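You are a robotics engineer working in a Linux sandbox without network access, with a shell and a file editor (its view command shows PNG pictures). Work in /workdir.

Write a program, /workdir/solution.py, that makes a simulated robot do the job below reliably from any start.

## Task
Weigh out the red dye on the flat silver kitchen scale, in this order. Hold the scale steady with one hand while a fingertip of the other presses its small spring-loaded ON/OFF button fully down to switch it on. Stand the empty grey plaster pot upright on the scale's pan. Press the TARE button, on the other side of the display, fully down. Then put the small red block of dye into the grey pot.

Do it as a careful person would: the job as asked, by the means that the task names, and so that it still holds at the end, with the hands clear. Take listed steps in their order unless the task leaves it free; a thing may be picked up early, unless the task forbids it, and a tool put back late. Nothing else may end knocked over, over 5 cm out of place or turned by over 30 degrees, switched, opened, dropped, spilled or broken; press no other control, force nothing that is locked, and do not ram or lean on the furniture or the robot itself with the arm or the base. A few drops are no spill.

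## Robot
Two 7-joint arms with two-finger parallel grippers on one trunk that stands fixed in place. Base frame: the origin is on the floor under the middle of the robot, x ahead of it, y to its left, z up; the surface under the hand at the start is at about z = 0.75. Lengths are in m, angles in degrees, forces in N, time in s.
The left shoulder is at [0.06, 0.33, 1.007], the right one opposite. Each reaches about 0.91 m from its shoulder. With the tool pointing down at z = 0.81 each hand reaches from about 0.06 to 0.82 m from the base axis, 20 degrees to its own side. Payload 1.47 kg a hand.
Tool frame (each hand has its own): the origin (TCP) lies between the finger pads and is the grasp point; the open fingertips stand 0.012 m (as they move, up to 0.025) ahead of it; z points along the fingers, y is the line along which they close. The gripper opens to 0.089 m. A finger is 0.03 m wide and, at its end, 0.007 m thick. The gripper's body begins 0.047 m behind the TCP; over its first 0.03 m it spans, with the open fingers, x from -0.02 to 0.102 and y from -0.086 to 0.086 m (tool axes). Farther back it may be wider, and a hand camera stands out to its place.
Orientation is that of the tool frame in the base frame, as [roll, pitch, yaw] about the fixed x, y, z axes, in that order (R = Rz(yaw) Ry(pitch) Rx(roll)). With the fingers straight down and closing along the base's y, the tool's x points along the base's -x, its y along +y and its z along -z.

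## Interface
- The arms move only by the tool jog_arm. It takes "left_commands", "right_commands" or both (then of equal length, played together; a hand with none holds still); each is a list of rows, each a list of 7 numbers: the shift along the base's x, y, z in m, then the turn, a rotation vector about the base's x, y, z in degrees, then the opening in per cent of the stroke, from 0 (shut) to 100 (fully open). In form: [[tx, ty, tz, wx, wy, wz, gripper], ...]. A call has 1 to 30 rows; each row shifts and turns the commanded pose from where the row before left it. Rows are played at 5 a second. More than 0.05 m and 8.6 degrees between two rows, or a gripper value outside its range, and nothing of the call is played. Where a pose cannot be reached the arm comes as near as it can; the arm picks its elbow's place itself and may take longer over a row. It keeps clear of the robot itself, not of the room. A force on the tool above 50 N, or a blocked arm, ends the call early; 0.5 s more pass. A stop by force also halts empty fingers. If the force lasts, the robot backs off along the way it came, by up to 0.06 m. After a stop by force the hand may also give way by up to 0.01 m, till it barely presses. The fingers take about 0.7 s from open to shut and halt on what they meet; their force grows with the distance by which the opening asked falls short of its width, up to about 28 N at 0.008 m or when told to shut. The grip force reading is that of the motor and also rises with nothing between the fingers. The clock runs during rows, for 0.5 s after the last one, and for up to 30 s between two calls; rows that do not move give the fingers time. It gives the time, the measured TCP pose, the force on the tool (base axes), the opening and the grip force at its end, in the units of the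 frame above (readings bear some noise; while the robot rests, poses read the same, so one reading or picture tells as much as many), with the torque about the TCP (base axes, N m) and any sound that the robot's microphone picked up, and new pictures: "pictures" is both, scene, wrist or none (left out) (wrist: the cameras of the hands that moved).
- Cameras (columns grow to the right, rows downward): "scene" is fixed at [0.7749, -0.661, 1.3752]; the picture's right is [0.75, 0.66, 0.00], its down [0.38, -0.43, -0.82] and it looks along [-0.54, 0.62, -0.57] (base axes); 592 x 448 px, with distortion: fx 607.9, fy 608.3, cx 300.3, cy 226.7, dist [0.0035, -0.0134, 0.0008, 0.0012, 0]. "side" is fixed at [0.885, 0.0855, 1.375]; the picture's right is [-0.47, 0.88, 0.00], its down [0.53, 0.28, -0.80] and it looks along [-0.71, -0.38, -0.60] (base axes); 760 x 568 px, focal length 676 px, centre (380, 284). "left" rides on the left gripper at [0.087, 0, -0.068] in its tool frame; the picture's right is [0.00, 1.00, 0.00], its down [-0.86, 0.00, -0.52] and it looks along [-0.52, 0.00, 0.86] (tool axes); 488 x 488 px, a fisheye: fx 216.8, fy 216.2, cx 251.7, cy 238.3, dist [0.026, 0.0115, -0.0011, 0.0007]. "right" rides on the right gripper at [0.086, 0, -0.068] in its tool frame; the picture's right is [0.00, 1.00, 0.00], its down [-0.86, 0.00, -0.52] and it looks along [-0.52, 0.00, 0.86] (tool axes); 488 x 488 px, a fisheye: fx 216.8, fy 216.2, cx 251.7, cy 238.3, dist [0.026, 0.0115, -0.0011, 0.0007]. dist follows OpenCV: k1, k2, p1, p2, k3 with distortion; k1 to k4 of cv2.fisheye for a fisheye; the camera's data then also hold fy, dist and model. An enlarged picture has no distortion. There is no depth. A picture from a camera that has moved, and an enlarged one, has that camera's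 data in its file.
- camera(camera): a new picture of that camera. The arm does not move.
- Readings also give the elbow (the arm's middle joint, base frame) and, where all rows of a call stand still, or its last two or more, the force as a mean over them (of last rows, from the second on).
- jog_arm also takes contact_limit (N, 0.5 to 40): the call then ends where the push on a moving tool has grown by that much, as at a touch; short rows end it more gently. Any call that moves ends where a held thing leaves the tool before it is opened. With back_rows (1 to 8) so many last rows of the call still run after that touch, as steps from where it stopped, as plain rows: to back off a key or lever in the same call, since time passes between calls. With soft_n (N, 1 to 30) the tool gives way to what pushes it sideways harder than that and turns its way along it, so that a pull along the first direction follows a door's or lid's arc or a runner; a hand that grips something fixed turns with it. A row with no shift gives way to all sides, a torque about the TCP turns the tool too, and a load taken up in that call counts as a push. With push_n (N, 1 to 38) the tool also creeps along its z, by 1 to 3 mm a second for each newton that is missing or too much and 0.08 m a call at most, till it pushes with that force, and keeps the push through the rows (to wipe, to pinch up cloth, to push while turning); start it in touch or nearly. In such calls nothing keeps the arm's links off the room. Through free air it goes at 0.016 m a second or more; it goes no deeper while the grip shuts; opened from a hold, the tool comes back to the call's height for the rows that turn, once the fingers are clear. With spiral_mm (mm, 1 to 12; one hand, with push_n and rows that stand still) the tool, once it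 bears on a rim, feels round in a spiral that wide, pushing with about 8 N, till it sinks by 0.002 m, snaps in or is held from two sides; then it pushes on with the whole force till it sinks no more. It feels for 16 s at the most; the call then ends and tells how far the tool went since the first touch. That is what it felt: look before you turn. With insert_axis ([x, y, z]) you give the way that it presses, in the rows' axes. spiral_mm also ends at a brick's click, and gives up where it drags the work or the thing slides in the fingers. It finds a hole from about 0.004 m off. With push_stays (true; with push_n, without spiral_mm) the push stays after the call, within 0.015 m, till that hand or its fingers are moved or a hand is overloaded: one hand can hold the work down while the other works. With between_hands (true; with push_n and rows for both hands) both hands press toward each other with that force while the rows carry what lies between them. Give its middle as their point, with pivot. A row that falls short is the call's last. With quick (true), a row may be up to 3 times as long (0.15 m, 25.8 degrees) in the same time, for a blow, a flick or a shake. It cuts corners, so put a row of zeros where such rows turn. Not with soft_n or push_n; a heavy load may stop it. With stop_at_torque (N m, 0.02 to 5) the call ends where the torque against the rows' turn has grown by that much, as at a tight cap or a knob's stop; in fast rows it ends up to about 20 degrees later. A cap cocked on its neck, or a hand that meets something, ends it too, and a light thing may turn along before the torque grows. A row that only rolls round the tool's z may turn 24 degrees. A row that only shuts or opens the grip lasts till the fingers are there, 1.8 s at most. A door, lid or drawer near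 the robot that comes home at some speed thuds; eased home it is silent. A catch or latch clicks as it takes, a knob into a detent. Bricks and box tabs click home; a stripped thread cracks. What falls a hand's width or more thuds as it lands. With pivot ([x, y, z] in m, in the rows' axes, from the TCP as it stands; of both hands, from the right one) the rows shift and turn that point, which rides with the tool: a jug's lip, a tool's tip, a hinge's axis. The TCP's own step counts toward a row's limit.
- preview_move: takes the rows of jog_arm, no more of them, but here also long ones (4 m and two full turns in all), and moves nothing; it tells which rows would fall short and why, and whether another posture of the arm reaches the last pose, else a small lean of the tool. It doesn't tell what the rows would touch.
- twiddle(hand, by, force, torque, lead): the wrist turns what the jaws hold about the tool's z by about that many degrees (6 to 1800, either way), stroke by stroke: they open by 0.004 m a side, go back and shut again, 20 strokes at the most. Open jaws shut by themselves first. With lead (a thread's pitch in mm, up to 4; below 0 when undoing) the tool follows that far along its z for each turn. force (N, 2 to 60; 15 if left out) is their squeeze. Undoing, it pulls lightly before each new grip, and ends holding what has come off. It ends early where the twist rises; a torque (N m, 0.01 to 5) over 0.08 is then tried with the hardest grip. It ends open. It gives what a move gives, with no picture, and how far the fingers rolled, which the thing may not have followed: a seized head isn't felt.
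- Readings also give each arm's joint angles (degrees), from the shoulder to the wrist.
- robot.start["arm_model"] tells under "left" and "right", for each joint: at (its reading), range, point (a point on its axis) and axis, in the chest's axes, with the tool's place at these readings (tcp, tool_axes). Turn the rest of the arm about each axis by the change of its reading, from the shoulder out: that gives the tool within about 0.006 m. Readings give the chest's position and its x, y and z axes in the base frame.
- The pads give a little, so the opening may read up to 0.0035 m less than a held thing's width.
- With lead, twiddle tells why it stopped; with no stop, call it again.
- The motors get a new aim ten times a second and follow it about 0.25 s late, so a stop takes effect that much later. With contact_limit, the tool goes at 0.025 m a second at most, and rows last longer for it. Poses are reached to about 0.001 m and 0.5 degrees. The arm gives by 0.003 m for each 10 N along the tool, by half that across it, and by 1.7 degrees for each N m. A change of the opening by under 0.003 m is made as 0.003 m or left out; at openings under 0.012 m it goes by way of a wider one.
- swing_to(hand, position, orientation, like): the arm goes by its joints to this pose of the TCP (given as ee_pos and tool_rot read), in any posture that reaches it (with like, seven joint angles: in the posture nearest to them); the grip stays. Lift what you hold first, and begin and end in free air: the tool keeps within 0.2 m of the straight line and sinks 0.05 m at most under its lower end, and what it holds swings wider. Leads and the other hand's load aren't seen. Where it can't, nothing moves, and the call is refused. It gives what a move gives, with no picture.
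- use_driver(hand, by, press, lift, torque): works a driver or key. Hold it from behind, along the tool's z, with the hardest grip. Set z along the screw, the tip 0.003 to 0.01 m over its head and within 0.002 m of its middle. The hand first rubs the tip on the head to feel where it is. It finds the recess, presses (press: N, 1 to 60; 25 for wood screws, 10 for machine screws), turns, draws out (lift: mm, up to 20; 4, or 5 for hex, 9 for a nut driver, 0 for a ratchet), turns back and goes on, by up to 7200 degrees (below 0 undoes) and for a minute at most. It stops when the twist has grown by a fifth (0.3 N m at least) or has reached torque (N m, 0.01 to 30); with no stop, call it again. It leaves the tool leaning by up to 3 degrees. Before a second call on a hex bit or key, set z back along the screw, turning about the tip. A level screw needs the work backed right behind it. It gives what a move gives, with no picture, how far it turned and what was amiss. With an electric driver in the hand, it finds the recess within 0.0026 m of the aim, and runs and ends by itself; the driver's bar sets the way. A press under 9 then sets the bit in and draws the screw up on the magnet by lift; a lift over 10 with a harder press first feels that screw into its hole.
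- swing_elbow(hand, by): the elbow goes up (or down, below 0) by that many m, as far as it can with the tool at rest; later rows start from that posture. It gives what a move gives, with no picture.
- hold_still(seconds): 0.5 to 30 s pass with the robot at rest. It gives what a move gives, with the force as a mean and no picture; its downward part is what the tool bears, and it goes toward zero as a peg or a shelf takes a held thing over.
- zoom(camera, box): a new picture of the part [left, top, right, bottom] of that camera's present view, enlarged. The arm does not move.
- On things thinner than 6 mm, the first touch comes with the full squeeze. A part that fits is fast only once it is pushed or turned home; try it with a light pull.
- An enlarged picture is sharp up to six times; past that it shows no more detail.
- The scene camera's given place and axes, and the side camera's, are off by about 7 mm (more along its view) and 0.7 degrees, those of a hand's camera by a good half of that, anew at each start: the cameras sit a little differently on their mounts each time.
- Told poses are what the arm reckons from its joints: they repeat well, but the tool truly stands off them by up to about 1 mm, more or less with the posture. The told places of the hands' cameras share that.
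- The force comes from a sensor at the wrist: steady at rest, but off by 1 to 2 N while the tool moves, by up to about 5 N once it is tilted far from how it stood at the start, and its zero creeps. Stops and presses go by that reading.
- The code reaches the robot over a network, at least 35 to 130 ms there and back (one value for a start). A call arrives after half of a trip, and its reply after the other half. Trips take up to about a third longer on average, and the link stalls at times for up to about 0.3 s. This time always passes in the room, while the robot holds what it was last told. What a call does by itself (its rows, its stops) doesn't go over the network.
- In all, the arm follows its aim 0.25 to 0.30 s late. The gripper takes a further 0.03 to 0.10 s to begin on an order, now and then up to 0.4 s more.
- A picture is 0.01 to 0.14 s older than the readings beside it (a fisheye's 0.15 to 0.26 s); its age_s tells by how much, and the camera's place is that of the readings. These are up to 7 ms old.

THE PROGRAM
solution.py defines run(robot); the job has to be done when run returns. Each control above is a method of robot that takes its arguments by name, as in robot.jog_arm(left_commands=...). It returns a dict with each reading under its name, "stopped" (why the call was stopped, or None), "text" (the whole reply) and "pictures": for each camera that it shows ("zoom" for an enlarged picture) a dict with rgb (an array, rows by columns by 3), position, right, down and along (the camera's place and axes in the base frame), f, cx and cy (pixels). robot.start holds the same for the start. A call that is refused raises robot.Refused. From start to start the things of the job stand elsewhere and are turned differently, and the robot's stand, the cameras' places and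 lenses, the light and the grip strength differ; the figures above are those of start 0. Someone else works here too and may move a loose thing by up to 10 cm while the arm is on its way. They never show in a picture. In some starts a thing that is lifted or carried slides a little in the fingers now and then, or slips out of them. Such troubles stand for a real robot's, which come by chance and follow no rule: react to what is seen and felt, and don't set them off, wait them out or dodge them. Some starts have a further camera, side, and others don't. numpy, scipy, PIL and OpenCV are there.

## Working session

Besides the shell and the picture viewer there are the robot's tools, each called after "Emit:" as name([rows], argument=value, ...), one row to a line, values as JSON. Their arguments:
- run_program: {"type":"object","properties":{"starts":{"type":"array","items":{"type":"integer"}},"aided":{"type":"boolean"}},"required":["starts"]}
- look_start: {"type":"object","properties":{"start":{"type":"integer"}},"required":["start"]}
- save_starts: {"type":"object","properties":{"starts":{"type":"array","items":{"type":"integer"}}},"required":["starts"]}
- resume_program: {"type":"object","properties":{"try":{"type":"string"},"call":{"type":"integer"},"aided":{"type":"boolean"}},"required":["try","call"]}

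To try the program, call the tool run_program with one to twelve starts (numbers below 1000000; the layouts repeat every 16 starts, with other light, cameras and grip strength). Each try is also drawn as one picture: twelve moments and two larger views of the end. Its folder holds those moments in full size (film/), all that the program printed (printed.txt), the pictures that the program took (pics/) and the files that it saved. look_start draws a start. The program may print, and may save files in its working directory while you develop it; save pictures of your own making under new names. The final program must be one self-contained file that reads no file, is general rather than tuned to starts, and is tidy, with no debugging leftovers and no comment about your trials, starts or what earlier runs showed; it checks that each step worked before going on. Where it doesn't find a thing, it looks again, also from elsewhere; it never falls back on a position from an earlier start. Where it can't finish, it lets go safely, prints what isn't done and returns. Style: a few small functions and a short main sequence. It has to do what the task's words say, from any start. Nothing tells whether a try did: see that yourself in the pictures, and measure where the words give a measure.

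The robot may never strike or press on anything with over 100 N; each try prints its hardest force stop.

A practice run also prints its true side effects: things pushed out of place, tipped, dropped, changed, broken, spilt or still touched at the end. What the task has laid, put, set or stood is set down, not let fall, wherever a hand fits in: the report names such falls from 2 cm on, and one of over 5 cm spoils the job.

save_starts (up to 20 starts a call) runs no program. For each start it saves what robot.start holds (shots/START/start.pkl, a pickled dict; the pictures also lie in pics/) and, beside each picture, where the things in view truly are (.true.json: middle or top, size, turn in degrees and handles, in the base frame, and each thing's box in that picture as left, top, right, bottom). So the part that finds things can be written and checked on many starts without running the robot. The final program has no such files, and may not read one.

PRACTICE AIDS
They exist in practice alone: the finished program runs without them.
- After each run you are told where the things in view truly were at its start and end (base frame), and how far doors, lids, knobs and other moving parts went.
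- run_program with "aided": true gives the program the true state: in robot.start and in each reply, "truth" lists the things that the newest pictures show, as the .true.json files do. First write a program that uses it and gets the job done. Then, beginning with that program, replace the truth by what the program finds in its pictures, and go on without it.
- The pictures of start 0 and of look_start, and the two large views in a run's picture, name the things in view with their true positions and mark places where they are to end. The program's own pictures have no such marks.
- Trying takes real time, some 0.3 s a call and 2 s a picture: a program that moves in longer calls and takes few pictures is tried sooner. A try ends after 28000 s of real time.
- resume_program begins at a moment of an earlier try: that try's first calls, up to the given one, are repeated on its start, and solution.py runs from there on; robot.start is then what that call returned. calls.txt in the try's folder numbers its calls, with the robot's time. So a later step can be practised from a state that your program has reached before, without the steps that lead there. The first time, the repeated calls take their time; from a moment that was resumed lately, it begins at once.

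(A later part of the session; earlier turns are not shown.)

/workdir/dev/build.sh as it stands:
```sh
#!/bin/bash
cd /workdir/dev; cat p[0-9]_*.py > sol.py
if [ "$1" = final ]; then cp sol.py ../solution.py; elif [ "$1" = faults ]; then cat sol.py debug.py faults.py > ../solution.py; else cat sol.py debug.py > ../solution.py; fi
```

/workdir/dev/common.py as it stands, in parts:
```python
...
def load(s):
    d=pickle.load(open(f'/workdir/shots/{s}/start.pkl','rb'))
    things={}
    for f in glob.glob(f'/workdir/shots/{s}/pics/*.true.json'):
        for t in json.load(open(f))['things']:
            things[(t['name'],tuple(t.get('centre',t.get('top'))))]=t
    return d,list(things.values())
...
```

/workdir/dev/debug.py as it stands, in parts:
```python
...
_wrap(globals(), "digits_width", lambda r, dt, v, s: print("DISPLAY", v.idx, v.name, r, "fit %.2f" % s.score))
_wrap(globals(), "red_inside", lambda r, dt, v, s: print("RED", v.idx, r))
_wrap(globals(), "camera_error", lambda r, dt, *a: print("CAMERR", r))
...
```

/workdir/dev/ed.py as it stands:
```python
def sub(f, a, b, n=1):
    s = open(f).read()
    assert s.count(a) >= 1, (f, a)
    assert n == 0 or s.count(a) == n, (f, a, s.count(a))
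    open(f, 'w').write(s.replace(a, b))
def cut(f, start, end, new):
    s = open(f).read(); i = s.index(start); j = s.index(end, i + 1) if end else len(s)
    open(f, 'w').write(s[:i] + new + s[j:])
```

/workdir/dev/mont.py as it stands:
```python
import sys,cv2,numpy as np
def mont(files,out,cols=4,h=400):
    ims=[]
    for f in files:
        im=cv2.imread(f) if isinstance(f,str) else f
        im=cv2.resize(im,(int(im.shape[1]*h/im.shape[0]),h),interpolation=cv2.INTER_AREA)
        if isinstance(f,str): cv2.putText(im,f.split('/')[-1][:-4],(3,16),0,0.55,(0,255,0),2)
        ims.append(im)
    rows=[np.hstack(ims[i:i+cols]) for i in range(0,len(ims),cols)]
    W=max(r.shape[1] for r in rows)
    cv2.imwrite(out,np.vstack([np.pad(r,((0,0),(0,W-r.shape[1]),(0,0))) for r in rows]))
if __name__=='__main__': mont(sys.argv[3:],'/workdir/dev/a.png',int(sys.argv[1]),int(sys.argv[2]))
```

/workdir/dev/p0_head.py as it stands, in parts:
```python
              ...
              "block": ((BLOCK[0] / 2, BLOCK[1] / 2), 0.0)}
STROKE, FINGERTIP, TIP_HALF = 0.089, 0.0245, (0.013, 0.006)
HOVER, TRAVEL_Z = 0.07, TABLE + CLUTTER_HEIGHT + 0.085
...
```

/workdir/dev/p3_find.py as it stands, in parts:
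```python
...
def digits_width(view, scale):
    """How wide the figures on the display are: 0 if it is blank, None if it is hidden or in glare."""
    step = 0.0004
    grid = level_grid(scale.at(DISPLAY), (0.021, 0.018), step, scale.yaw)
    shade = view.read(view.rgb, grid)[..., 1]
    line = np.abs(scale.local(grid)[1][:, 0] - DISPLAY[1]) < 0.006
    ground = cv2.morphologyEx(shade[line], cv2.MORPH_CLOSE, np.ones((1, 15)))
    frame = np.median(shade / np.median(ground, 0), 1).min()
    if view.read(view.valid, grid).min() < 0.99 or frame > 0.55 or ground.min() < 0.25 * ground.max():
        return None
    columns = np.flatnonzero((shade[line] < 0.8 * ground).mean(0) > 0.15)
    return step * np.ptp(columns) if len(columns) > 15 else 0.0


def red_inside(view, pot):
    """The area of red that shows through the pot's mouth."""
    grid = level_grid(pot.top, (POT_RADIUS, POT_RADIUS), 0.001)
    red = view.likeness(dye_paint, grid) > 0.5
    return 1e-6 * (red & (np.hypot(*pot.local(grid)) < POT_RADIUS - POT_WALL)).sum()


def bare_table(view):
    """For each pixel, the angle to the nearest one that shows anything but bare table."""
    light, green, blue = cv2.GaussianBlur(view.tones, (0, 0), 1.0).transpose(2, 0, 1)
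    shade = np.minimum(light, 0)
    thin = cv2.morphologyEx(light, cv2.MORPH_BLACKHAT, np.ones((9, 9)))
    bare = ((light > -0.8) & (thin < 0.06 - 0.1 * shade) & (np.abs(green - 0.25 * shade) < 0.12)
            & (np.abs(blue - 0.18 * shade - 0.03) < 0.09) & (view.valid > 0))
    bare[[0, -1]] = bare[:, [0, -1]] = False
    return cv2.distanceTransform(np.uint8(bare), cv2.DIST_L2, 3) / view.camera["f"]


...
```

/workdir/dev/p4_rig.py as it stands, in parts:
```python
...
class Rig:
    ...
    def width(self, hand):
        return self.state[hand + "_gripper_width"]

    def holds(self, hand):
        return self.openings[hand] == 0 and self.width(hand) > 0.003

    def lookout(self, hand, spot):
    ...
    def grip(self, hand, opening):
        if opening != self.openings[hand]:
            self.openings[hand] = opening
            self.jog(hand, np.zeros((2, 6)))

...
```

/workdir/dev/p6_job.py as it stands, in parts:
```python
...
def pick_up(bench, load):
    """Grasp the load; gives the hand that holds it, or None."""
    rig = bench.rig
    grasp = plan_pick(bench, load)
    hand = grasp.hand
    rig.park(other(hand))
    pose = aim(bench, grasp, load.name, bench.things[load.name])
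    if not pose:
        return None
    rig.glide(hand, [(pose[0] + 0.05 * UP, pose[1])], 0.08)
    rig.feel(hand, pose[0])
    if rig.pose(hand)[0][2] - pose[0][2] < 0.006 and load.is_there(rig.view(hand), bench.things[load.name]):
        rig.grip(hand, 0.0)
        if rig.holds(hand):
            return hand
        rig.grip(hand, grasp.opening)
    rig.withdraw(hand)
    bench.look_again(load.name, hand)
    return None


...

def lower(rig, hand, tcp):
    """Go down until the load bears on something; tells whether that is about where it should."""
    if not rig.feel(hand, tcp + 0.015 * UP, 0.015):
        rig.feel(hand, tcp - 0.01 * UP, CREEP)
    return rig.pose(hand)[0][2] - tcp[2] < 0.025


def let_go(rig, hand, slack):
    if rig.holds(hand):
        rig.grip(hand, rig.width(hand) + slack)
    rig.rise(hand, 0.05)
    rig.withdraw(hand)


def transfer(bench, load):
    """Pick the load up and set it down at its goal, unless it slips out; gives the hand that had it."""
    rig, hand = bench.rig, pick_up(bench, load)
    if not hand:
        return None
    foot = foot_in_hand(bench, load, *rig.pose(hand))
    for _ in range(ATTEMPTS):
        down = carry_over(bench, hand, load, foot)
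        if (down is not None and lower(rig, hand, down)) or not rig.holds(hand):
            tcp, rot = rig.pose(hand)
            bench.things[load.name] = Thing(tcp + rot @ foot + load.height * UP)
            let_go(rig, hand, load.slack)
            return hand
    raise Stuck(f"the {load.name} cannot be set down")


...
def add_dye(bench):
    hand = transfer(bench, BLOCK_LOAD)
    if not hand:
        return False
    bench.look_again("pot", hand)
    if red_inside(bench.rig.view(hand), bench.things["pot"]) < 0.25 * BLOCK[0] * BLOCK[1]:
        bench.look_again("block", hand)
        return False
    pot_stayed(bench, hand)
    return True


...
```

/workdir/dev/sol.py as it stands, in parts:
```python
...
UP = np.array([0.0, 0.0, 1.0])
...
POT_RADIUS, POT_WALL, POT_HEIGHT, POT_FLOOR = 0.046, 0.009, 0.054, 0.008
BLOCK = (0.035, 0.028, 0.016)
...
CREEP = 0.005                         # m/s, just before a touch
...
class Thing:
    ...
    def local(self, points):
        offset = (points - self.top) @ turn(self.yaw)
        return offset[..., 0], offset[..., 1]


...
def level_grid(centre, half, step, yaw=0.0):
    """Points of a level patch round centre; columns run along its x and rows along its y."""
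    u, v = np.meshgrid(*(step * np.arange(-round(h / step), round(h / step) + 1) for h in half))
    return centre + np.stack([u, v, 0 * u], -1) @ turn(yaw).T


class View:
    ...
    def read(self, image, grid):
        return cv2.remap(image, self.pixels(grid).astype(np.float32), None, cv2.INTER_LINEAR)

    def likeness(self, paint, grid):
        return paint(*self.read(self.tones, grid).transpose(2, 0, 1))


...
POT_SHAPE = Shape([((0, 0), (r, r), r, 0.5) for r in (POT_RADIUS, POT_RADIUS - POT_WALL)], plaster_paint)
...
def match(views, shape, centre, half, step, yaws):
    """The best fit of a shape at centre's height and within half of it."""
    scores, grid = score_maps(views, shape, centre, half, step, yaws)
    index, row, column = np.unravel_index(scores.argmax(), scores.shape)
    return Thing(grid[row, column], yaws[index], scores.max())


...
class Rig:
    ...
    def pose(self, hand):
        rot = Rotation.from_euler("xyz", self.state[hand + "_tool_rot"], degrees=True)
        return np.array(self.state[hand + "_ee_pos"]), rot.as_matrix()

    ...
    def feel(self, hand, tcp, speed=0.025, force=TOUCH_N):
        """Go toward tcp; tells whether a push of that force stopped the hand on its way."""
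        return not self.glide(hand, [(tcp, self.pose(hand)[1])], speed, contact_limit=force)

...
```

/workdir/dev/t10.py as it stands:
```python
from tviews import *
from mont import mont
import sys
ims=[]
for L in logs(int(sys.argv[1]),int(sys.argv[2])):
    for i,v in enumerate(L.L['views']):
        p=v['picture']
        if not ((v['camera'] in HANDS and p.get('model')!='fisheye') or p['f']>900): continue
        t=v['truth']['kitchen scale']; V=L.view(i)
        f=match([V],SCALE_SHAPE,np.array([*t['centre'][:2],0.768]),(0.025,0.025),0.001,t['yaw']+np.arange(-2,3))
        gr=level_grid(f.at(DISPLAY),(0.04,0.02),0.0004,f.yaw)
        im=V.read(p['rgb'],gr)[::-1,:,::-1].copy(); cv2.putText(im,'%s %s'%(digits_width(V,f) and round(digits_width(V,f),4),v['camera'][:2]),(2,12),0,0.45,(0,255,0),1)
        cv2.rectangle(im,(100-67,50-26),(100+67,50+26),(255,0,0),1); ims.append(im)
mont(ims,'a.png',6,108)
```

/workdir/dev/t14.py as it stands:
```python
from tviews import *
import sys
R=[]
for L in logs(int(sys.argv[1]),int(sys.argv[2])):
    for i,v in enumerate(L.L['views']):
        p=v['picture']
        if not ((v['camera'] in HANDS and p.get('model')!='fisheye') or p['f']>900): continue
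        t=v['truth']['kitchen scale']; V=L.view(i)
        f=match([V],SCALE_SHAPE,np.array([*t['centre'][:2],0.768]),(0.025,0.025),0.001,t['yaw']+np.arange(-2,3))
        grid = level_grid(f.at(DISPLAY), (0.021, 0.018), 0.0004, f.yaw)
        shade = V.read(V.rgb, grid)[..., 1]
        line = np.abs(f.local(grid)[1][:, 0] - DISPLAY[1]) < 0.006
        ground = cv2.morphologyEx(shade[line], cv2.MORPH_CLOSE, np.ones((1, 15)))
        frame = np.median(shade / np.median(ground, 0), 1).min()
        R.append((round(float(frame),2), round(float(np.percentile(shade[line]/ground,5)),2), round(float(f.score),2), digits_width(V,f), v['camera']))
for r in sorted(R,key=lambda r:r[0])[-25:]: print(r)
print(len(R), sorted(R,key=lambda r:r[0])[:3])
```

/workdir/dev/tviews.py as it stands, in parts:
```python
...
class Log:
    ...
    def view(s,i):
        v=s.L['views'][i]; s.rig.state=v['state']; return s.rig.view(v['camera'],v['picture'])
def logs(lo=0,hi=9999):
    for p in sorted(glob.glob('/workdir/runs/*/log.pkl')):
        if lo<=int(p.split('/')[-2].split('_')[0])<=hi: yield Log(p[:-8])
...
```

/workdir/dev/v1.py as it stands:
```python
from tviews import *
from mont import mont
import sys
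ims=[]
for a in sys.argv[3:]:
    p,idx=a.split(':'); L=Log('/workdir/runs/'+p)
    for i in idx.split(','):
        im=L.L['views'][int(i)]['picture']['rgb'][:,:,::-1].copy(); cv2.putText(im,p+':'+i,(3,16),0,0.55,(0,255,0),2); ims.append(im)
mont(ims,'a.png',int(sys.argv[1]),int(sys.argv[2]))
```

Emit:
run_program(starts=[23,26,27,28,29,31], aided=true)

```text
start 23: the program ran to its end; ended at 128 s after 67 calls; force stops 0; side effects: none; picture: runs/014_start23/film.png
truly, at the start (base frame, m): kitchen scale middle [0.349, 0.049, 0.759], turned -3.0 degrees; scale power button middle [0.297, -0.023, 0.769], slid to -0.0 (shut 0.0, open 0.001); candle pot middle [0.28, -0.309, 0.777], turned 148.0 degrees; scale pan top [0.35, 0.061, 0.768], turned -3.0 degrees; tare button middle [0.395, -0.028, 0.769], slid to -0.0 (shut 0.0, open 0.001); block of candle dye middle [0.389, -0.189, 0.758], turned -11.0 degrees; cork middle [0.451, 0.264, 0.966], turned -35.0 degrees; cork middle [0.389, 0.269, 0.965], turned -36.0 degrees; confetti paper cup middle [0.468, -0.398, 0.784], turned -39.0 degrees; oil bottle middle [0.451, 0.264, 0.857], turned -35.0 degrees; note spike middle [0.509, 0.152, 0.865], turned -28.0 degrees; oil bottle middle [0.389, 0.269, 0.856], turned -36.0 degrees; leaflet middle [0.351, -0.487, 0.75], its own corners [[0.272, -0.589, 0.75], [0.42, -0.596, 0.75], [0.43, -0.386, 0.75], [0.282, -0.379, 0.751]], 100% lying open; cork middle [0.384, 0.347, 0.963], turned -1.0 degrees; note spike middle [0.661, 0.071, 0.865], turned -34.0 degrees; cork middle [0.47, 0.384, 0.968], turned -15.0 degrees
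truly, at the end (base frame, m): kitchen scale middle [0.349, 0.049, 0.759], turned -3.0 degrees; scale power button middle [0.297, -0.023, 0.769], slid to -0.0 (shut 0.0, open 0.001); candle pot middle [0.348, 0.063, 0.795], turned 151.0 degrees; scale pan top [0.35, 0.061, 0.768], turned -3.0 degrees; tare button middle [0.395, -0.028, 0.769], slid to -0.0 (shut 0.0, open 0.001); block of candle dye middle [0.389, -0.189, 0.758], turned -11.0 degrees; cork middle [0.383, 0.424, 0.964], turned -16.0 degrees; cork middle [0.47, 0.384, 0.968], turned -15.0 degrees; cork middle [0.384, 0.347, 0.963], turned -1.0 degrees; cork middle [0.39, 0.562, 0.963], turned -52.0 degrees; cork middle [0.389, 0.269, 0.965], turned -36.0 degrees; cork middle [0.451, 0.264, 0.966], turned -35.0 degrees; oil bottle middle [0.383, 0.424, 0.856], turned -16.0 degrees; oil bottle middle [0.47, 0.384, 0.858], turned -15.0 degrees; oil bottle middle [0.384, 0.347, 0.855], turned -1.0 degrees; oil bottle middle [0.39, 0.562, 0.855], turned -52.0 degrees
truly, parts that move: scale power button slides from 0 (shut) to 1 (open) mm: -0 at the start, -0 to 1 on the way, -0 at the end; tare button slides from 0 (shut) to 1 (open) mm: -0 at the start, -0 to -0 on the way, -0 at the end; pliers handle turns from 0 (shut) to 7 (open) degrees: -0 at the start, -0 to -0 on the way, -0 at the end
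STOP faults {'pot': 27, 'block': 30, 'skip': 0, 'presses': 0}
STOP own slip of pot at [0.3781 0.0871 0.8419] width then 0.0112
Not done: stand the pot on the pan, press TARE, put the dye into the pot (the pot cannot be set down).

start 26: the program ran to its end; ended at 230 s after 129 calls; force stops 0; side effects: none; picture: runs/014_start26/film.png
truly, at the start (base frame, m): kitchen scale middle [0.307, 0.158, 0.759], turned 81.0 degrees; scale power button middle [0.373, 0.098, 0.769], slid to -0.0 (shut 0.0, open 0.001); candle pot middle [0.24, -0.096, 0.777], turned -5.0 degrees; scale pan top [0.295, 0.16, 0.768], turned 81.0 degrees; tare button middle [0.388, 0.195, 0.769], slid to -0.0 (shut 0.0, open 0.001); block of candle dye middle [0.441, -0.041, 0.758], turned 123.0 degrees; cork middle [0.389, 0.319, 0.965], turned -36.0 degrees; cork middle [0.45, 0.314, 0.966], turned -35.0 degrees; cork middle [0.384, 0.397, 0.963], turned -1.0 degrees; cork middle [0.47, 0.434, 0.968], turned -15.0 degrees; oil bottle middle [0.389, 0.319, 0.856], turned -36.0 degrees; oil bottle middle [0.45, 0.314, 0.857], turned -35.0 degrees; cork middle [0.383, 0.474, 0.964], turned -16.0 degrees; oil bottle middle [0.384, 0.397, 0.855], turned -1.0 degrees; red-taped note spike middle [0.573, -0.154, 0.866], turned -37.0 degrees; oil bottle middle [0.47, 0.434, 0.858], turned -15.0 degrees
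truly, at the end (base frame, m): kitchen scale middle [0.307, 0.158, 0.759], turned 81.0 degrees; scale power button middle [0.373, 0.098, 0.769], slid to -0.0 (shut 0.0, open 0.001); candle pot middle [0.293, 0.158, 0.795], turned 1.0 degrees; scale pan top [0.295, 0.16, 0.768], turned 81.0 degrees; tare button middle [0.388, 0.195, 0.769], slid to -0.0 (shut 0.0, open 0.001); block of candle dye middle [0.295, 0.156, 0.784], turned 132.0 degrees; cork middle [0.47, 0.434, 0.968], turned -15.0 degrees; cork middle [0.383, 0.474, 0.964], turned -16.0 degrees; cork middle [0.384, 0.397, 0.963], turned -1.0 degrees; cork middle [0.389, 0.319, 0.965], turned -36.0 degrees; cork middle [0.45, 0.314, 0.966], turned -35.0 degrees; cork middle [0.389, 0.612, 0.963], turned -52.0 degrees; oil bottle middle [0.47, 0.434, 0.858], turned -15.0 degrees; oil bottle middle [0.383, 0.474, 0.856], turned -16.0 degrees; oil bottle middle [0.384, 0.397, 0.855], turned -1.0 degrees; oil bottle middle [0.389, 0.319, 0.856], turned -36.0 degrees
truly, parts that move: scale power button slides from 0 (shut) to 1 (open) mm: -0 at the start, -0 to 1 on the way, -0 at the end; tare button slides from 0 (shut) to 1 (open) mm: -0 at the start, -0 to 1 on the way, -0 at the end; pliers handle turns from 0 (shut) to 7 (open) degrees: -0 at the start, -0 to -0 on the way, -0 at the end
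STOP faults {'pot': 8, 'block': 12, 'skip': 0, 'presses': 0}
STOP own slip of pot at [0.2754 0.0334 0.8427] width then 0.0
STEP stand the pot on the pan False
STEP stand the pot on the pan None
STOP own slip of block at [0.3431 0.0939 0.821 ] width then 0.0
STEP put the dye into the pot False

start 27: the program ran to its end; ended at 235 s after 127 calls; force stops 0; side effects: none; picture: runs/014_start27/film.png
truly, at the start (base frame, m): kitchen scale middle [0.412, 0.024, 0.759], turned 4.0 degrees; scale power button middle [0.368, -0.054, 0.769], slid to -0.0 (shut 0.0, open 0.001); candle pot middle [0.4, -0.162, 0.777], turned -129.0 degrees; scale pan top [0.411, 0.036, 0.768], turned 4.0 degrees; tare button middle [0.466, -0.047, 0.769], slid to -0.0 (shut 0.0, open 0.001); block of candle dye middle [0.266, -0.08, 0.758], turned 147.0 degrees; cork middle [0.439, 0.319, 0.965], turned -36.0 degrees; cork middle [0.501, 0.314, 0.966], turned -35.0 degrees; cork middle [0.434, 0.397, 0.963], turned -1.0 degrees; confetti paper cup middle [0.518, -0.348, 0.784], turned -39.0 degrees; oil bottle middle [0.439, 0.319, 0.856], turned -36.0 degrees; oil bottle middle [0.501, 0.314, 0.857], turned -35.0 degrees; red-taped note spike middle [0.623, -0.154, 0.866], turned -37.0 degrees; cork middle [0.52, 0.434, 0.968], turned -15.0 degrees; leaflet middle [0.401, -0.437, 0.75], its own corners [[0.322, -0.539, 0.75], [0.47, -0.546, 0.75], [0.48, -0.336, 0.75], [0.332, -0.329, 0.751]], 100% lying open; cork middle [0.433, 0.474, 0.964], turned -16.0 degrees
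truly, at the end (base frame, m): kitchen scale middle [0.412, 0.024, 0.759], turned 4.0 degrees; scale power button middle [0.368, -0.054, 0.769], slid to -0.0 (shut 0.0, open 0.001); candle pot middle [0.414, 0.034, 0.795], turned -125.0 degrees; scale pan top [0.411, 0.036, 0.768], turned 4.0 degrees; tare button middle [0.466, -0.047, 0.769], slid to -0.0 (shut 0.0, open 0.001); block of candle dye middle [0.412, 0.033, 0.784], turned 148.0 degrees; cork middle [0.433, 0.474, 0.964], turned -16.0 degrees; cork middle [0.434, 0.397, 0.963], turned -1.0 degrees; cork middle [0.52, 0.434, 0.968], turned -15.0 degrees; cork middle [0.439, 0.319, 0.965], turned -36.0 degrees; cork middle [0.501, 0.314, 0.966], turned -35.0 degrees; cork middle [0.44, 0.612, 0.963], turned -52.0 degrees; oil bottle middle [0.433, 0.474, 0.856], turned -16.0 degrees; oil bottle middle [0.434, 0.397, 0.855], turned -1.0 degrees; oil bottle middle [0.52, 0.434, 0.858], turned -15.0 degrees; oil bottle middle [0.439, 0.319, 0.856], turned -36.0 degrees
truly, parts that move: scale power button slides from 0 (shut) to 1 (open) mm: -0 at the start, -0 to 1 on the way, -0 at the end; tare button slides from 0 (shut) to 1 (open) mm: -0 at the start, -0 to 1 on the way, -0 at the end; pliers handle turns from 0 (shut) to 7 (open) degrees: -0 at the start, -0 to -0 on the way, -0 at the end
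STOP faults {'pot': 21, 'block': 9, 'skip': 1, 'presses': 0}
STOP own skipped press
STEP switch the scale on False
STOP own slip of pot at [0.4276 0.0716 0.8289] width then 0.0113
STOP own slip of block at [ 0.3491 -0.0117  0.823 ] width then 0.0
STEP put the dye into the pot False

start 28: the program ran to its end; ended at 161 s after 89 calls; force stops 0; side effects: none; picture: runs/014_start28/film.png
truly, at the start (base frame, m): kitchen scale middle [0.335, 0.065, 0.759], turned 102.0 degrees; scale power button middle [0.418, 0.032, 0.769], slid to -0.0 (shut 0.0, open 0.001); candle pot middle [0.421, -0.206, 0.777], turned -156.0 degrees; scale pan top [0.323, 0.063, 0.768], turned 102.0 degrees; tare button middle [0.398, 0.128, 0.769], slid to -0.0 (shut 0.0, open 0.001); block of candle dye middle [0.292, -0.279, 0.758], turned -93.0 degrees; cork middle [0.451, 0.314, 0.966], turned -35.0 degrees; confetti paper cup middle [0.468, -0.348, 0.784], turned -39.0 degrees; cork middle [0.389, 0.319, 0.965], turned -36.0 degrees; note spike middle [0.509, 0.202, 0.865], turned -28.0 degrees; note spike middle [0.661, 0.121, 0.865], turned -34.0 degrees; oil bottle middle [0.451, 0.314, 0.857], turned -35.0 degrees; note spike middle [0.642, 0.209, 0.865], turned -32.0 degrees; wax chunk middle [0.732, 0.027, 0.797], turned -38.0 degrees; wax chunk middle [0.74, 0.07, 0.795], turned -33.0 degrees; folded note middle [0.641, -0.042, 0.757], turned -29.0 degrees
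truly, at the end (base frame, m): kitchen scale middle [0.335, 0.065, 0.759], turned 102.0 degrees; scale power button middle [0.418, 0.032, 0.769], slid to -0.0 (shut 0.0, open 0.001); candle pot middle [0.323, 0.06, 0.795], turned 156.0 degrees; scale pan top [0.323, 0.063, 0.768], turned 102.0 degrees; tare button middle [0.398, 0.128, 0.769], slid to -0.0 (shut 0.0, open 0.001); block of candle dye middle [0.325, 0.067, 0.784], turned -86.0 degrees; cork middle [0.47, 0.434, 0.968], turned -15.0 degrees; cork middle [0.383, 0.474, 0.964], turned -16.0 degrees; cork middle [0.384, 0.397, 0.963], turned -1.0 degrees; cork middle [0.389, 0.319, 0.965], turned -36.0 degrees; cork middle [0.451, 0.314, 0.966], turned -35.0 degrees; cork middle [0.39, 0.612, 0.963], turned -52.0 degrees; oil bottle middle [0.47, 0.434, 0.858], turned -15.0 degrees; oil bottle middle [0.383, 0.474, 0.856], turned -16.0 degrees; oil bottle middle [0.384, 0.397, 0.855], turned -1.0 degrees; oil bottle middle [0.389, 0.319, 0.856], turned -36.0 degrees
truly, parts that move: scale power button slides from 0 (shut) to 1 (open) mm: -0 at the start, -0 to 1 on the way, -0 at the end; tare button slides from 0 (shut) to 1 (open) mm: -0 at the start, -0 to -0 on the way, -0 at the end; pliers handle turns from 0 (shut) to 7 (open) degrees: -0 at the start, -0 to -0 on the way, -0 at the end
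STOP faults {'pot': 31, 'block': 25, 'skip': 2, 'presses': 0}
STOP own slip of pot at [0.3609 0.0733 0.8206] width then 0.0112
STOP own skipped press
STOP own slip of block at [0.3266 0.0808 0.8749] width then 0.0

start 29: the program ran to its end; ended at 213 s after 120 calls; force stops 0; side effects: none; picture: runs/014_start29/film.png
truly, at the start (base frame, m): kitchen scale middle [0.319, 0.035, 0.759], turned 67.0 degrees; scale power button middle [0.369, -0.039, 0.769], slid to -0.0 (shut 0.0, open 0.001); candle pot middle [0.314, -0.367, 0.777], turned -164.0 degrees; scale pan top [0.308, 0.04, 0.768], turned 67.0 degrees; tare button middle [0.407, 0.052, 0.769], slid to -0.0 (shut 0.0, open 0.001); block of candle dye middle [0.242, -0.156, 0.758], turned -37.0 degrees; cork middle [0.451, 0.214, 0.966], turned -35.0 degrees; cork middle [0.389, 0.219, 0.965], turned -36.0 degrees; oil bottle middle [0.451, 0.214, 0.857], turned -35.0 degrees; note spike middle [0.509, 0.102, 0.865], turned -28.0 degrees; confetti paper cup middle [0.468, -0.448, 0.784], turned -39.0 degrees; oil bottle middle [0.389, 0.219, 0.856], turned -36.0 degrees; cork middle [0.384, 0.297, 0.963], turned -1.0 degrees; cork middle [0.47, 0.334, 0.968], turned -15.0 degrees; note spike middle [0.661, 0.021, 0.865], turned -34.0 degrees; red-taped note spike middle [0.573, -0.254, 0.866], turned -37.0 degrees
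truly, at the end (base frame, m): kitchen scale middle [0.319, 0.035, 0.759], turned 67.0 degrees; scale power button middle [0.369, -0.039, 0.769], slid to -0.0 (shut 0.0, open 0.001); candle pot middle [0.314, 0.038, 0.795], turned -119.0 degrees; scale pan top [0.308, 0.04, 0.768], turned 67.0 degrees; tare button middle [0.407, 0.052, 0.769], slid to -0.0 (shut 0.0, open 0.001); block of candle dye middle [0.314, 0.031, 0.79], turned -18.0 degrees; cork middle [0.39, 0.512, 0.963], turned -52.0 degrees; cork middle [0.383, 0.374, 0.964], turned -16.0 degrees; cork middle [0.47, 0.334, 0.968], turned -15.0 degrees; cork middle [0.384, 0.297, 0.963], turned -1.0 degrees; cork middle [0.389, 0.219, 0.965], turned -36.0 degrees; cork middle [0.451, 0.214, 0.966], turned -35.0 degrees; oil bottle middle [0.39, 0.512, 0.855], turned -52.0 degrees; oil bottle middle [0.383, 0.374, 0.856], turned -16.0 degrees; oil bottle middle [0.47, 0.334, 0.858], turned -15.0 degrees; oil bottle middle [0.384, 0.297, 0.855], turned -1.0 degrees
truly, parts that move: scale power button slides from 0 (shut) to 1 (open) mm: -0 at the start, -0 to 1 on the way, -0 at the end; tare button slides from 0 (shut) to 1 (open) mm: -0 at the start, -0 to 1 on the way, -0 at the end; pliers handle turns from 0 (shut) to 7 (open) degrees: -0 at the start, -0 to -0 on the way, -0 at the end
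STOP faults {'pot': 12, 'block': 13, 'skip': 0, 'presses': 0}
STOP own slip of pot at [ 0.3551 -0.196   0.8426] width then 0.0
STEP stand the pot on the pan False
STOP own slip of block at [ 0.2814 -0.0556  0.8931] width then 0.0
STEP put the dye into the pot False

start 31: the program ran to its end; ended at 210 s after 111 calls; force stops 0; side effects: none; picture: runs/014_start31/film.png
truly, at the start (base frame, m): kitchen scale middle [0.303, 0.154, 0.759], turned -76.0 degrees; scale power button middle [0.219, 0.183, 0.769], slid to -0.0 (shut 0.0, open 0.001); candle pot middle [0.396, -0.115, 0.777], turned 121.0 degrees; scale pan top [0.315, 0.157, 0.768], turned -76.0 degrees; tare button middle [0.243, 0.088, 0.769], slid to -0.0 (shut 0.0, open 0.001); block of candle dye middle [0.304, -0.237, 0.758], turned 59.0 degrees; cork middle [0.389, 0.319, 0.965], turned -36.0 degrees; cork middle [0.451, 0.314, 0.966], turned -35.0 degrees; cork middle [0.384, 0.397, 0.963], turned -1.0 degrees; red-taped note spike middle [0.573, -0.154, 0.866], turned -37.0 degrees; confetti paper cup middle [0.468, -0.348, 0.784], turned -39.0 degrees; oil bottle middle [0.389, 0.319, 0.856], turned -36.0 degrees; cork middle [0.47, 0.434, 0.968], turned -15.0 degrees; oil bottle middle [0.451, 0.314, 0.857], turned -35.0 degrees; cork middle [0.383, 0.474, 0.964], turned -16.0 degrees; folded note middle [0.641, -0.042, 0.757], turned -29.0 degrees
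truly, at the end (base frame, m): kitchen scale middle [0.303, 0.154, 0.759], turned -76.0 degrees; scale power button middle [0.219, 0.183, 0.769], slid to -0.0 (shut 0.0, open 0.001); candle pot middle [0.314, 0.157, 0.795], turned 126.0 degrees; scale pan top [0.315, 0.157, 0.768], turned -76.0 degrees; tare button middle [0.243, 0.088, 0.769], slid to -0.0 (shut 0.0, open 0.001); block of candle dye middle [0.311, 0.116, 0.83], turned 37.0 degrees; cork middle [0.383, 0.474, 0.964], turned -16.0 degrees; cork middle [0.384, 0.397, 0.963], turned -1.0 degrees; cork middle [0.389, 0.319, 0.965], turned -36.0 degrees; cork middle [0.451, 0.314, 0.966], turned -35.0 degrees; oil bottle middle [0.47, 0.434, 0.858], turned -15.0 degrees; oil bottle middle [0.383, 0.474, 0.856], turned -16.0 degrees; oil bottle middle [0.384, 0.397, 0.855], turned -1.0 degrees; oil bottle middle [0.389, 0.319, 0.856], turned -36.0 degrees; oil bottle middle [0.451, 0.314, 0.857], turned -35.0 degrees; oil bottle middle [0.39, 0.612, 0.855], turned -52.0 degrees
truly, parts that move: scale power button slides from 0 (shut) to 1 (open) mm: -0 at the start, -0 to 1 on the way, -0 at the end; tare button slides from 0 (shut) to 1 (open) mm: -0 at the start, -0 to 1 on the way, -0 at the end; pliers handle turns from 0 (shut) to 7 (open) degrees: -0 at the start, -0 to -0 on the way, -0 at the end
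STOP faults {'pot': 31, 'block': 25, 'skip': 1, 'presses': 0}
STOP own skipped press
STEP switch the scale on False
STOP own slip of pot at [0.3276 0.1949 0.8242] width then 0.0106
STOP own slip of block at [0.3123 0.1357 0.8781] width then 0.0
```

```bash
cd /workdir; grep -h "DISPLAY\|RED\|STEP" runs/014_start28/log.txt runs/014_start27/log.txt runs/014_start31/log.txt; echo; grep -v "^    " runs/014_start26/log.txt | cut -c1-170 | tail -42; cd dev; python3 t10.py 14 14
```

```text
DISPLAY 17 left 0.024 fit 1.15
STEP switch the scale on True
STEP stand the pot on the pan True
DISPLAY 27 left None fit 0.77
DISPLAY 29 scene None fit 0.82
DISPLAY 31 side None fit 0.78
STEP press TARE True
RED 37 0.001016
STEP put the dye into the pot True
DISPLAY 17 left 0.0 fit 1.04
DISPLAY 19 scene 0.0 fit 1.01
DISPLAY 22 right 0.0 fit 0.84
STEP switch the scale on False
DISPLAY 26 left 0.024 fit 1.05
STEP switch the scale on True
STEP stand the pot on the pan True
DISPLAY 36 right 0.024 fit 0.90
STEP press TARE True
RED 40 2e-06
STEP put the dye into the pot False
RED 46 0.0008709999999999999
STEP put the dye into the pot True
DISPLAY 17 right 0.0 fit 0.95
DISPLAY 19 scene 0.0 fit 1.00
DISPLAY 22 left None fit 0.54
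STEP switch the scale on False
DISPLAY 26 right 0.0236 fit 0.94
STEP switch the scale on True
STEP stand the pot on the pan True
DISPLAY 40 left 0.0236 fit 0.79
STEP press TARE True
RED 44 0.000278
STEP put the dye into the pot True

PLAN pick pot left cost 0.01 lean 0 tcp [ 0.2569 -0.0579  0.797 ] q [63, 10, 0, 136, 0, 34, 43] (2.9s)
FOUND pot [18] [ 0.242 -0.095  0.804] 0 score 0.81 err [2. 1. 0.] yaw 0 (0.1s)
THERE pot 19 True 0.46
STOP own slip of pot at [0.2754 0.0334 0.8427] width then 0.0
FOUND scale [20] [0.3045 0.156  0.768 ] 82 score 0.86 err [-2.5 -2.   0. ] yaw 1 (0.3s)
FOUND pot [21] [ 0.2689 -0.0038  0.804 ] 0 score 1.03 err [2.9 1.2 0. ] yaw 0 (0.1s)
STEP stand the pot on the pan False
PLAN pick pot left cost 0.03 lean 0 tcp [0.2828 0.0342 0.797 ] q [53, 0, 0, 149, 0, 30, 33] (2.6s)
FOUND pot [22] [ 0.2689 -0.0068  0.804 ] 0 score 0.78 err [-19.1  46.2   0. ] yaw 0 (0.1s)
THERE pot 23 False 0.09
FOUND pot [24] [ 0.2899 -0.0518  0.804 ] 0 score 1.04 err [0.9 4.2 0. ] yaw 0 (0.1s)
STEP stand the pot on the pan None
PLAN pick pot left cost 0.03 lean 0 tcp [ 0.3038 -0.0138  0.797 ] q [55, 8, 0, 139, 0, 33, 35] (1.6s)
FOUND pot [25] [ 0.2909 -0.0548  0.804 ] 0 score 0.69 err [1.9 1.2 0. ] yaw 0 (0.1s)
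THERE pot 26 True 0.45
FOUND scale [27] [0.3045 0.1605 0.768 ] 81 score 0.74 err [-2.5  2.5  0. ] yaw 0 (0.3s)
FOUND scale [28] [0.3075 0.159  0.768 ] 81 score 0.80 err [0.5 1.  0. ] yaw 0 (0.3s)
FOUND pot [29] [0.2952 0.1595 0.822 ] 0 score 1.25 err [2.2 1.5 0. ] yaw 0 (0.1s)
STEP stand the pot on the pan True
PLAN tare left cost 0.65 lean 16 tcp [0.3843 0.1994 0.7971] q [24, 6, 0, 139, -6, 50, -12] (1.5s)
FOUND scale [30] [0.306  0.1605 0.768 ] 80 score 0.76 err [-1.   2.5  0. ] yaw -1 (0.4s)
FOUND scale [31] [0.3075 0.1605 0.768 ] 81 score 0.82 err [0.5 2.5 0. ] yaw 0 (0.4s)
FOUND pot [32] [0.2952 0.1595 0.822 ] 0 score 1.07 err [2.2 1.5 0. ] yaw 0 (0.1s)
DISPLAY 34 left 0.024 fit 0.80
STEP press TARE True
PLAN pick block right cost 0.03 lean 0 tcp [ 0.4398 -0.0428  0.7785] q [37, 19, 0, 127, 0, 34, 93] (0.6s)
FOUND block [35] [ 0.4414 -0.0406  0.766 ] 123 score 0.95 err [0.4 0.4 0. ] yaw 0 (0.6s)
THERE block 36 True 0.99
STOP own slip of block at [0.3431 0.0939 0.821 ] width then 0.0
FOUND pot [37] [0.2952 0.1565 0.822 ] 0 score 1.24 err [ 2.2 -1.5  0. ] yaw 0 (0.1s)
RED 38 0.0
FOUND block [39] [0.3518 0.0779 0.784 ] 128 score 0.90 err [-0.2 -0.1 -2. ] yaw -1 (0.5s)
STEP put the dye into the pot False
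PLAN pick block left cost 0.03 lean 0 tcp [0.3518 0.0779 0.7965] q [41, 3, 0, 146, 0, 31, -11] (0.4s)
FOUND block [40] [0.3516 0.0766 0.784 ] 132 score 0.89 err [-0.4 -1.4 -2. ] yaw 3 (0.5s)
THERE block 41 True 0.99
FOUND pot [42] [0.2932 0.1585 0.822 ] 0 score 0.58 err [0.2 0.5 0. ] yaw 0 (0.1s)
FOUND pot [43] [0.2942 0.1585 0.822 ] 0 score 1.16 err [1.2 0.5 0. ] yaw 0 (0.1s)
RED 44 0.000874
FOUND scale [45] [0.3075 0.1575 0.768 ] 81 score 0.81 err [ 0.5 -0.5  0. ] yaw 0 (0.3s)
FOUND pot [46] [0.2942 0.1575 0.822 ] 0 score 1.14 err [ 1.2 -0.5  0. ] yaw 0 (0.1s)
STEP put the dye into the pot True
```

View /workdir/dev/a.png

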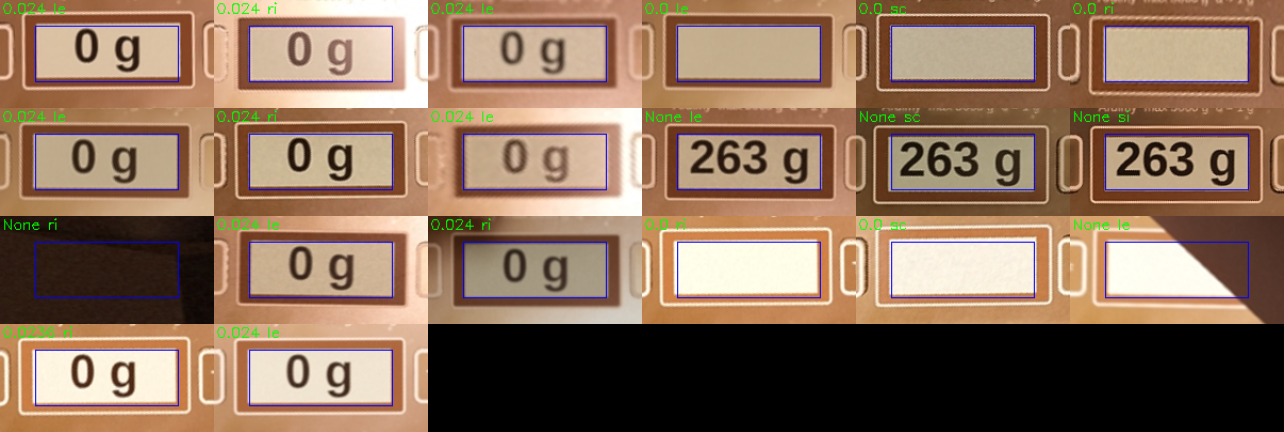

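```bash
cd /workdir/dev; cat > /tmp/e4.py <<'EOF'
from ed import *
sub('p3_find.py', 'np.ones((1, 15))', 'np.ones((15, 15))')
cut('p3_find.py', 'def red_inside', 'def bare_table', '''def dye_is_inside(view, pot):
    """Whether red shows through the pot's mouth, and next to none on its rim."""
    grid = level_grid(pot.top, (POT_RADIUS, POT_RADIUS), 0.001)
    from_middle = np.hypot(*pot.local(grid))[view.likeness(dye_paint, grid) > 0.5]
    inside, on_rim = 1e-6 * np.histogram(from_middle, (0, POT_RADIUS - POT_WALL, POT_RADIUS))[0]
    return inside > 0.25 * BLOCK[0] * BLOCK[1] and on_rim < 0.3 * inside


''')
sub('p6_job.py', 'if red_inside(bench.rig.view(hand), bench.things["pot"]) < 0.25 * BLOCK[0] * BLOCK[1]:', 'if not dye_is_inside(bench.rig.view(hand), bench.things["pot"]):')
sub('debug.py', '"red_inside"', '"dye_is_inside"')
cut('p6_job.py', 'def lower(', 'def let_go', '''def lower(rig, hand, tcp):
    """Go down until the load bears on something; gives how far short of tcp that is."""
    if not rig.feel(hand, tcp + 0.015 * UP, 0.015):
        rig.feel(hand, tcp - 0.01 * UP, CREEP)
    return rig.pose(hand)[0][2] - tcp[2]


''')
sub('p6_job.py', '(down is not None and lower(rig, hand, down))', '(down is not None and lower(rig, hand, down) < load.height + 0.008)')
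EOF
PYTHONPATH=. python3 /tmp/e4.py; ./build.sh faults; sed -i 's/np.ones((1, 15))/np.ones((15, 15))/' t14.py; cat >> t14.py <<'EOF'
import collections
print(collections.Counter(None if r[3] is None else round(float(r[3]),3) for r in R))
EOF
python3 t14.py 7 14 | tail -12
cat > t15.py <<'EOF'
from tviews import *
import sys,re
for L in logs(int(sys.argv[1]),int(sys.argv[2])):
    import os
    f='/workdir/runs/'+L.name+'/log.txt'
    if not os.path.exists(f): f=f.replace('log.txt','printed.txt')
    for m in re.finditer(r'^RED (\d+)', open(f).read(), re.M):
        i=int(m[1]); V=L.view(i); t=L.L['views'][i]['truth']['candle pot']
        pot=match([V],POT_SHAPE,np.array([*t['centre'][:2],0.822]),(0.02,0.02),0.001,[0])
        grid = level_grid(pot.top, (POT_RADIUS, POT_RADIUS), 0.001)
        fm = np.hypot(*pot.local(grid))[V.likeness(dye_paint, grid) > 0.5]
        print(L.name,i,np.histogram(fm, (0, POT_RADIUS - POT_WALL, POT_RADIUS))[0],dye_is_inside(V,pot),end=' | ')
EOF
python3 t15.py 7 14
```

```text
(0.47, 0.57, 1.14, np.float64(0.024), 'left')
(0.48, 0.5, 1.0, np.float64(0.0236), 'right')
(0.48, 0.46, 0.95, np.float64(0.024), 'right')
(0.5, 0.18, 0.94, np.float64(0.0236), 'right')
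(0.51, 0.99, 0.95, 0.0, 'right')
(0.51, 0.98, 1.0, 0.0, 'scene')
(0.54, 0.97, 0.54, None, 'left')
(0.59, 0.83, 0.14, None, 'right')
(0.62, 0.8, 0.8, None, 'left')
(0.83, 0.93, 0.84, None, 'left')
85 [(0.14, 0.1, 0.79, np.float64(0.041600000000000005), 'side'), (0.23, 0.14, 0.77, np.float64(0.041600000000000005), 'left'), (0.24, 0.13, 0.82, np.float64(0.041600000000000005), 'scene')]
Counter({0.024: 70, 0.042: 5, 0.0: 5, None: 4, 0.025: 1})
007_start0 30 [869   0] True | 007_start4 28 [863   0] True | 009_start2 49 [885   0] True | 009_start5 39 [835   0] True | 009_start7 36 [891   0] True | 009_start8 44 [915   0] True | 009_start9 37 [721   0] True | 011_start10 30 [865   0] True | 011_start11 30 [912   0] True | 011_start12 30 [840   0] True | 011_start13 30 [865   0] True | 011_start14 30 [890   0] True | 011_start15 34 [888   0] True | 011_start17 30 [889   0] True | 011_start19 32 [844   0] True | 011_start22 30 [872   0] True | 012_start18 30 [862   0] True | 012_start21 34 [927   0] True | 012_start24 30 [945   0] True | 012_start25 33 [790   0] True | 012_start30 30 [890   0] True | 012_start32 30 [869   0] True | 012_start35 31 [885   0] True | 012_start47 30 [864   0] True | 013_start14 32 [913   0] True | 013_start16 32 [904   0] True | 013_start20 34 [1049    0] True | 013_start51 32 [939   0] True | 013_start53 38 [845   0] True | 013_start57 36 [890   0] True | 014_start26 38 [0 0] False | 014_start26 44 [873   0] True | 014_start27 40 [3 0] False | 014_start27 46 [871   0] True | 014_start28 37 [1017    0] True | 014_start29 35 [0 0] False | 014_start29 41 [587   0] True | 014_start31 44 [275 340] False | 
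```

```bash
cd /workdir; grep -v "^    " runs/014_start29/log.txt | cut -c1-170 | tail -22; cd dev; python3 v1.py 4 330 014_start29:36,37,38,41
```

```text
FOUND scale [27] [0.321  0.0375 0.768 ] 67 score 0.74 err [2.  2.5 0. ] yaw 0 (0.3s)
FOUND scale [28] [0.3225 0.0345 0.768 ] 66 score 0.85 err [ 3.5 -0.5  0. ] yaw -1 (0.4s)
FOUND pot [29] [0.3171 0.0383 0.822 ] 0 score 1.12 err [4.1 0.3 0. ] yaw 0 (0.1s)
DISPLAY 31 right 0.024 fit 0.73
STEP press TARE True
PLAN pick block left cost 0.08 lean 0 tcp [ 0.2434 -0.1536  0.7785] q [69, 25, 0, 118, 0, 37, 32] (0.5s)
FOUND block [32] [ 0.2435 -0.1563  0.766 ] 143 score 0.91 err [ 1.5 -0.3  0. ] yaw 0 (0.6s)
THERE block 33 True 0.99
STOP own slip of block at [ 0.2814 -0.0556  0.8931] width then 0.0
FOUND pot [34] [0.3141 0.0363 0.822 ] 0 score 1.17 err [ 1.1 -1.7  0. ] yaw 0 (0.1s)
RED 35 0.0
FOUND block [36] [ 0.255 -0.067  0.766] 162 score 0.58 err [ -0.   0. -12.] yaw -1 (0.6s)
STEP put the dye into the pot False
PLAN pick block left cost 6.04 lean 0 tcp [ 0.255  -0.067   0.7785] q [64, 14, 0, 135, 0, 31, -44] (0.6s)
FOUND block [37] [ 0.2572 -0.0626  0.766 ] 162 score 0.87 err [  2.2   4.4 -12. ] yaw -1 (0.7s)
THERE block 38 True 0.99
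FOUND pot [39] [0.3121 0.0373 0.822 ] 0 score 0.62 err [-0.9 -0.7  0. ] yaw 0 (0.1s)
FOUND pot [40] [0.3131 0.0363 0.822 ] 0 score 1.02 err [-0.9 -1.7  0. ] yaw 0 (0.1s)
RED 41 0.000585
FOUND scale [42] [0.3195 0.0315 0.768 ] 66 score 0.70 err [ 0.5 -3.5  0. ] yaw -1 (0.4s)
FOUND pot [43] [0.3141 0.0363 0.822 ] 0 score 1.04 err [ 0.1 -1.7  0. ] yaw 0 (0.1s)
STEP put the dye into the pot True
```

View /workdir/dev/a.png

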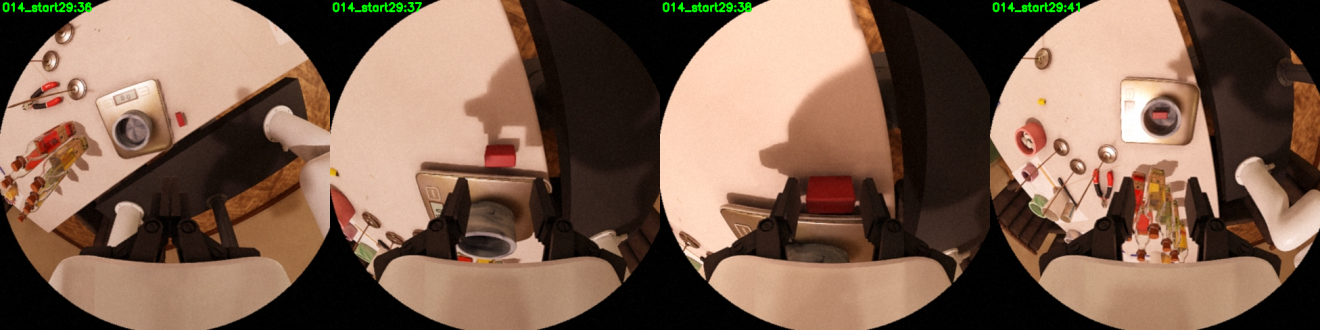

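```bash
cd /workdir/dev; cat > /tmp/e5.py <<'EOF'
from ed import *
sub('p4_rig.py', '''        return self.openings[hand] == 0 and self.width(hand) > 0.003
''', '''        slipped = "left the tool" in str(self.state.get("stopped"))
        return self.openings[hand] == 0 and self.width(hand) > SHUT and not slipped
''')
sub('p0_head.py', 'STROKE, FINGERTIP, TIP_HALF = 0.089, 0.0245', 'STROKE, SHUT, FINGERTIP, TIP_HALF = 0.089, 0.003, 0.0245')
sub('p6_job.py', '''    if rig.holds(hand):
        rig.grip(hand, rig.width(hand) + slack)''', '''    if rig.width(hand) > SHUT:
        rig.grip(hand, rig.width(hand) + slack)''')
EOF
PYTHONPATH=. python3 /tmp/e5.py; ./build.sh; python3 -c "import sol"
```

```text
(no output)
```

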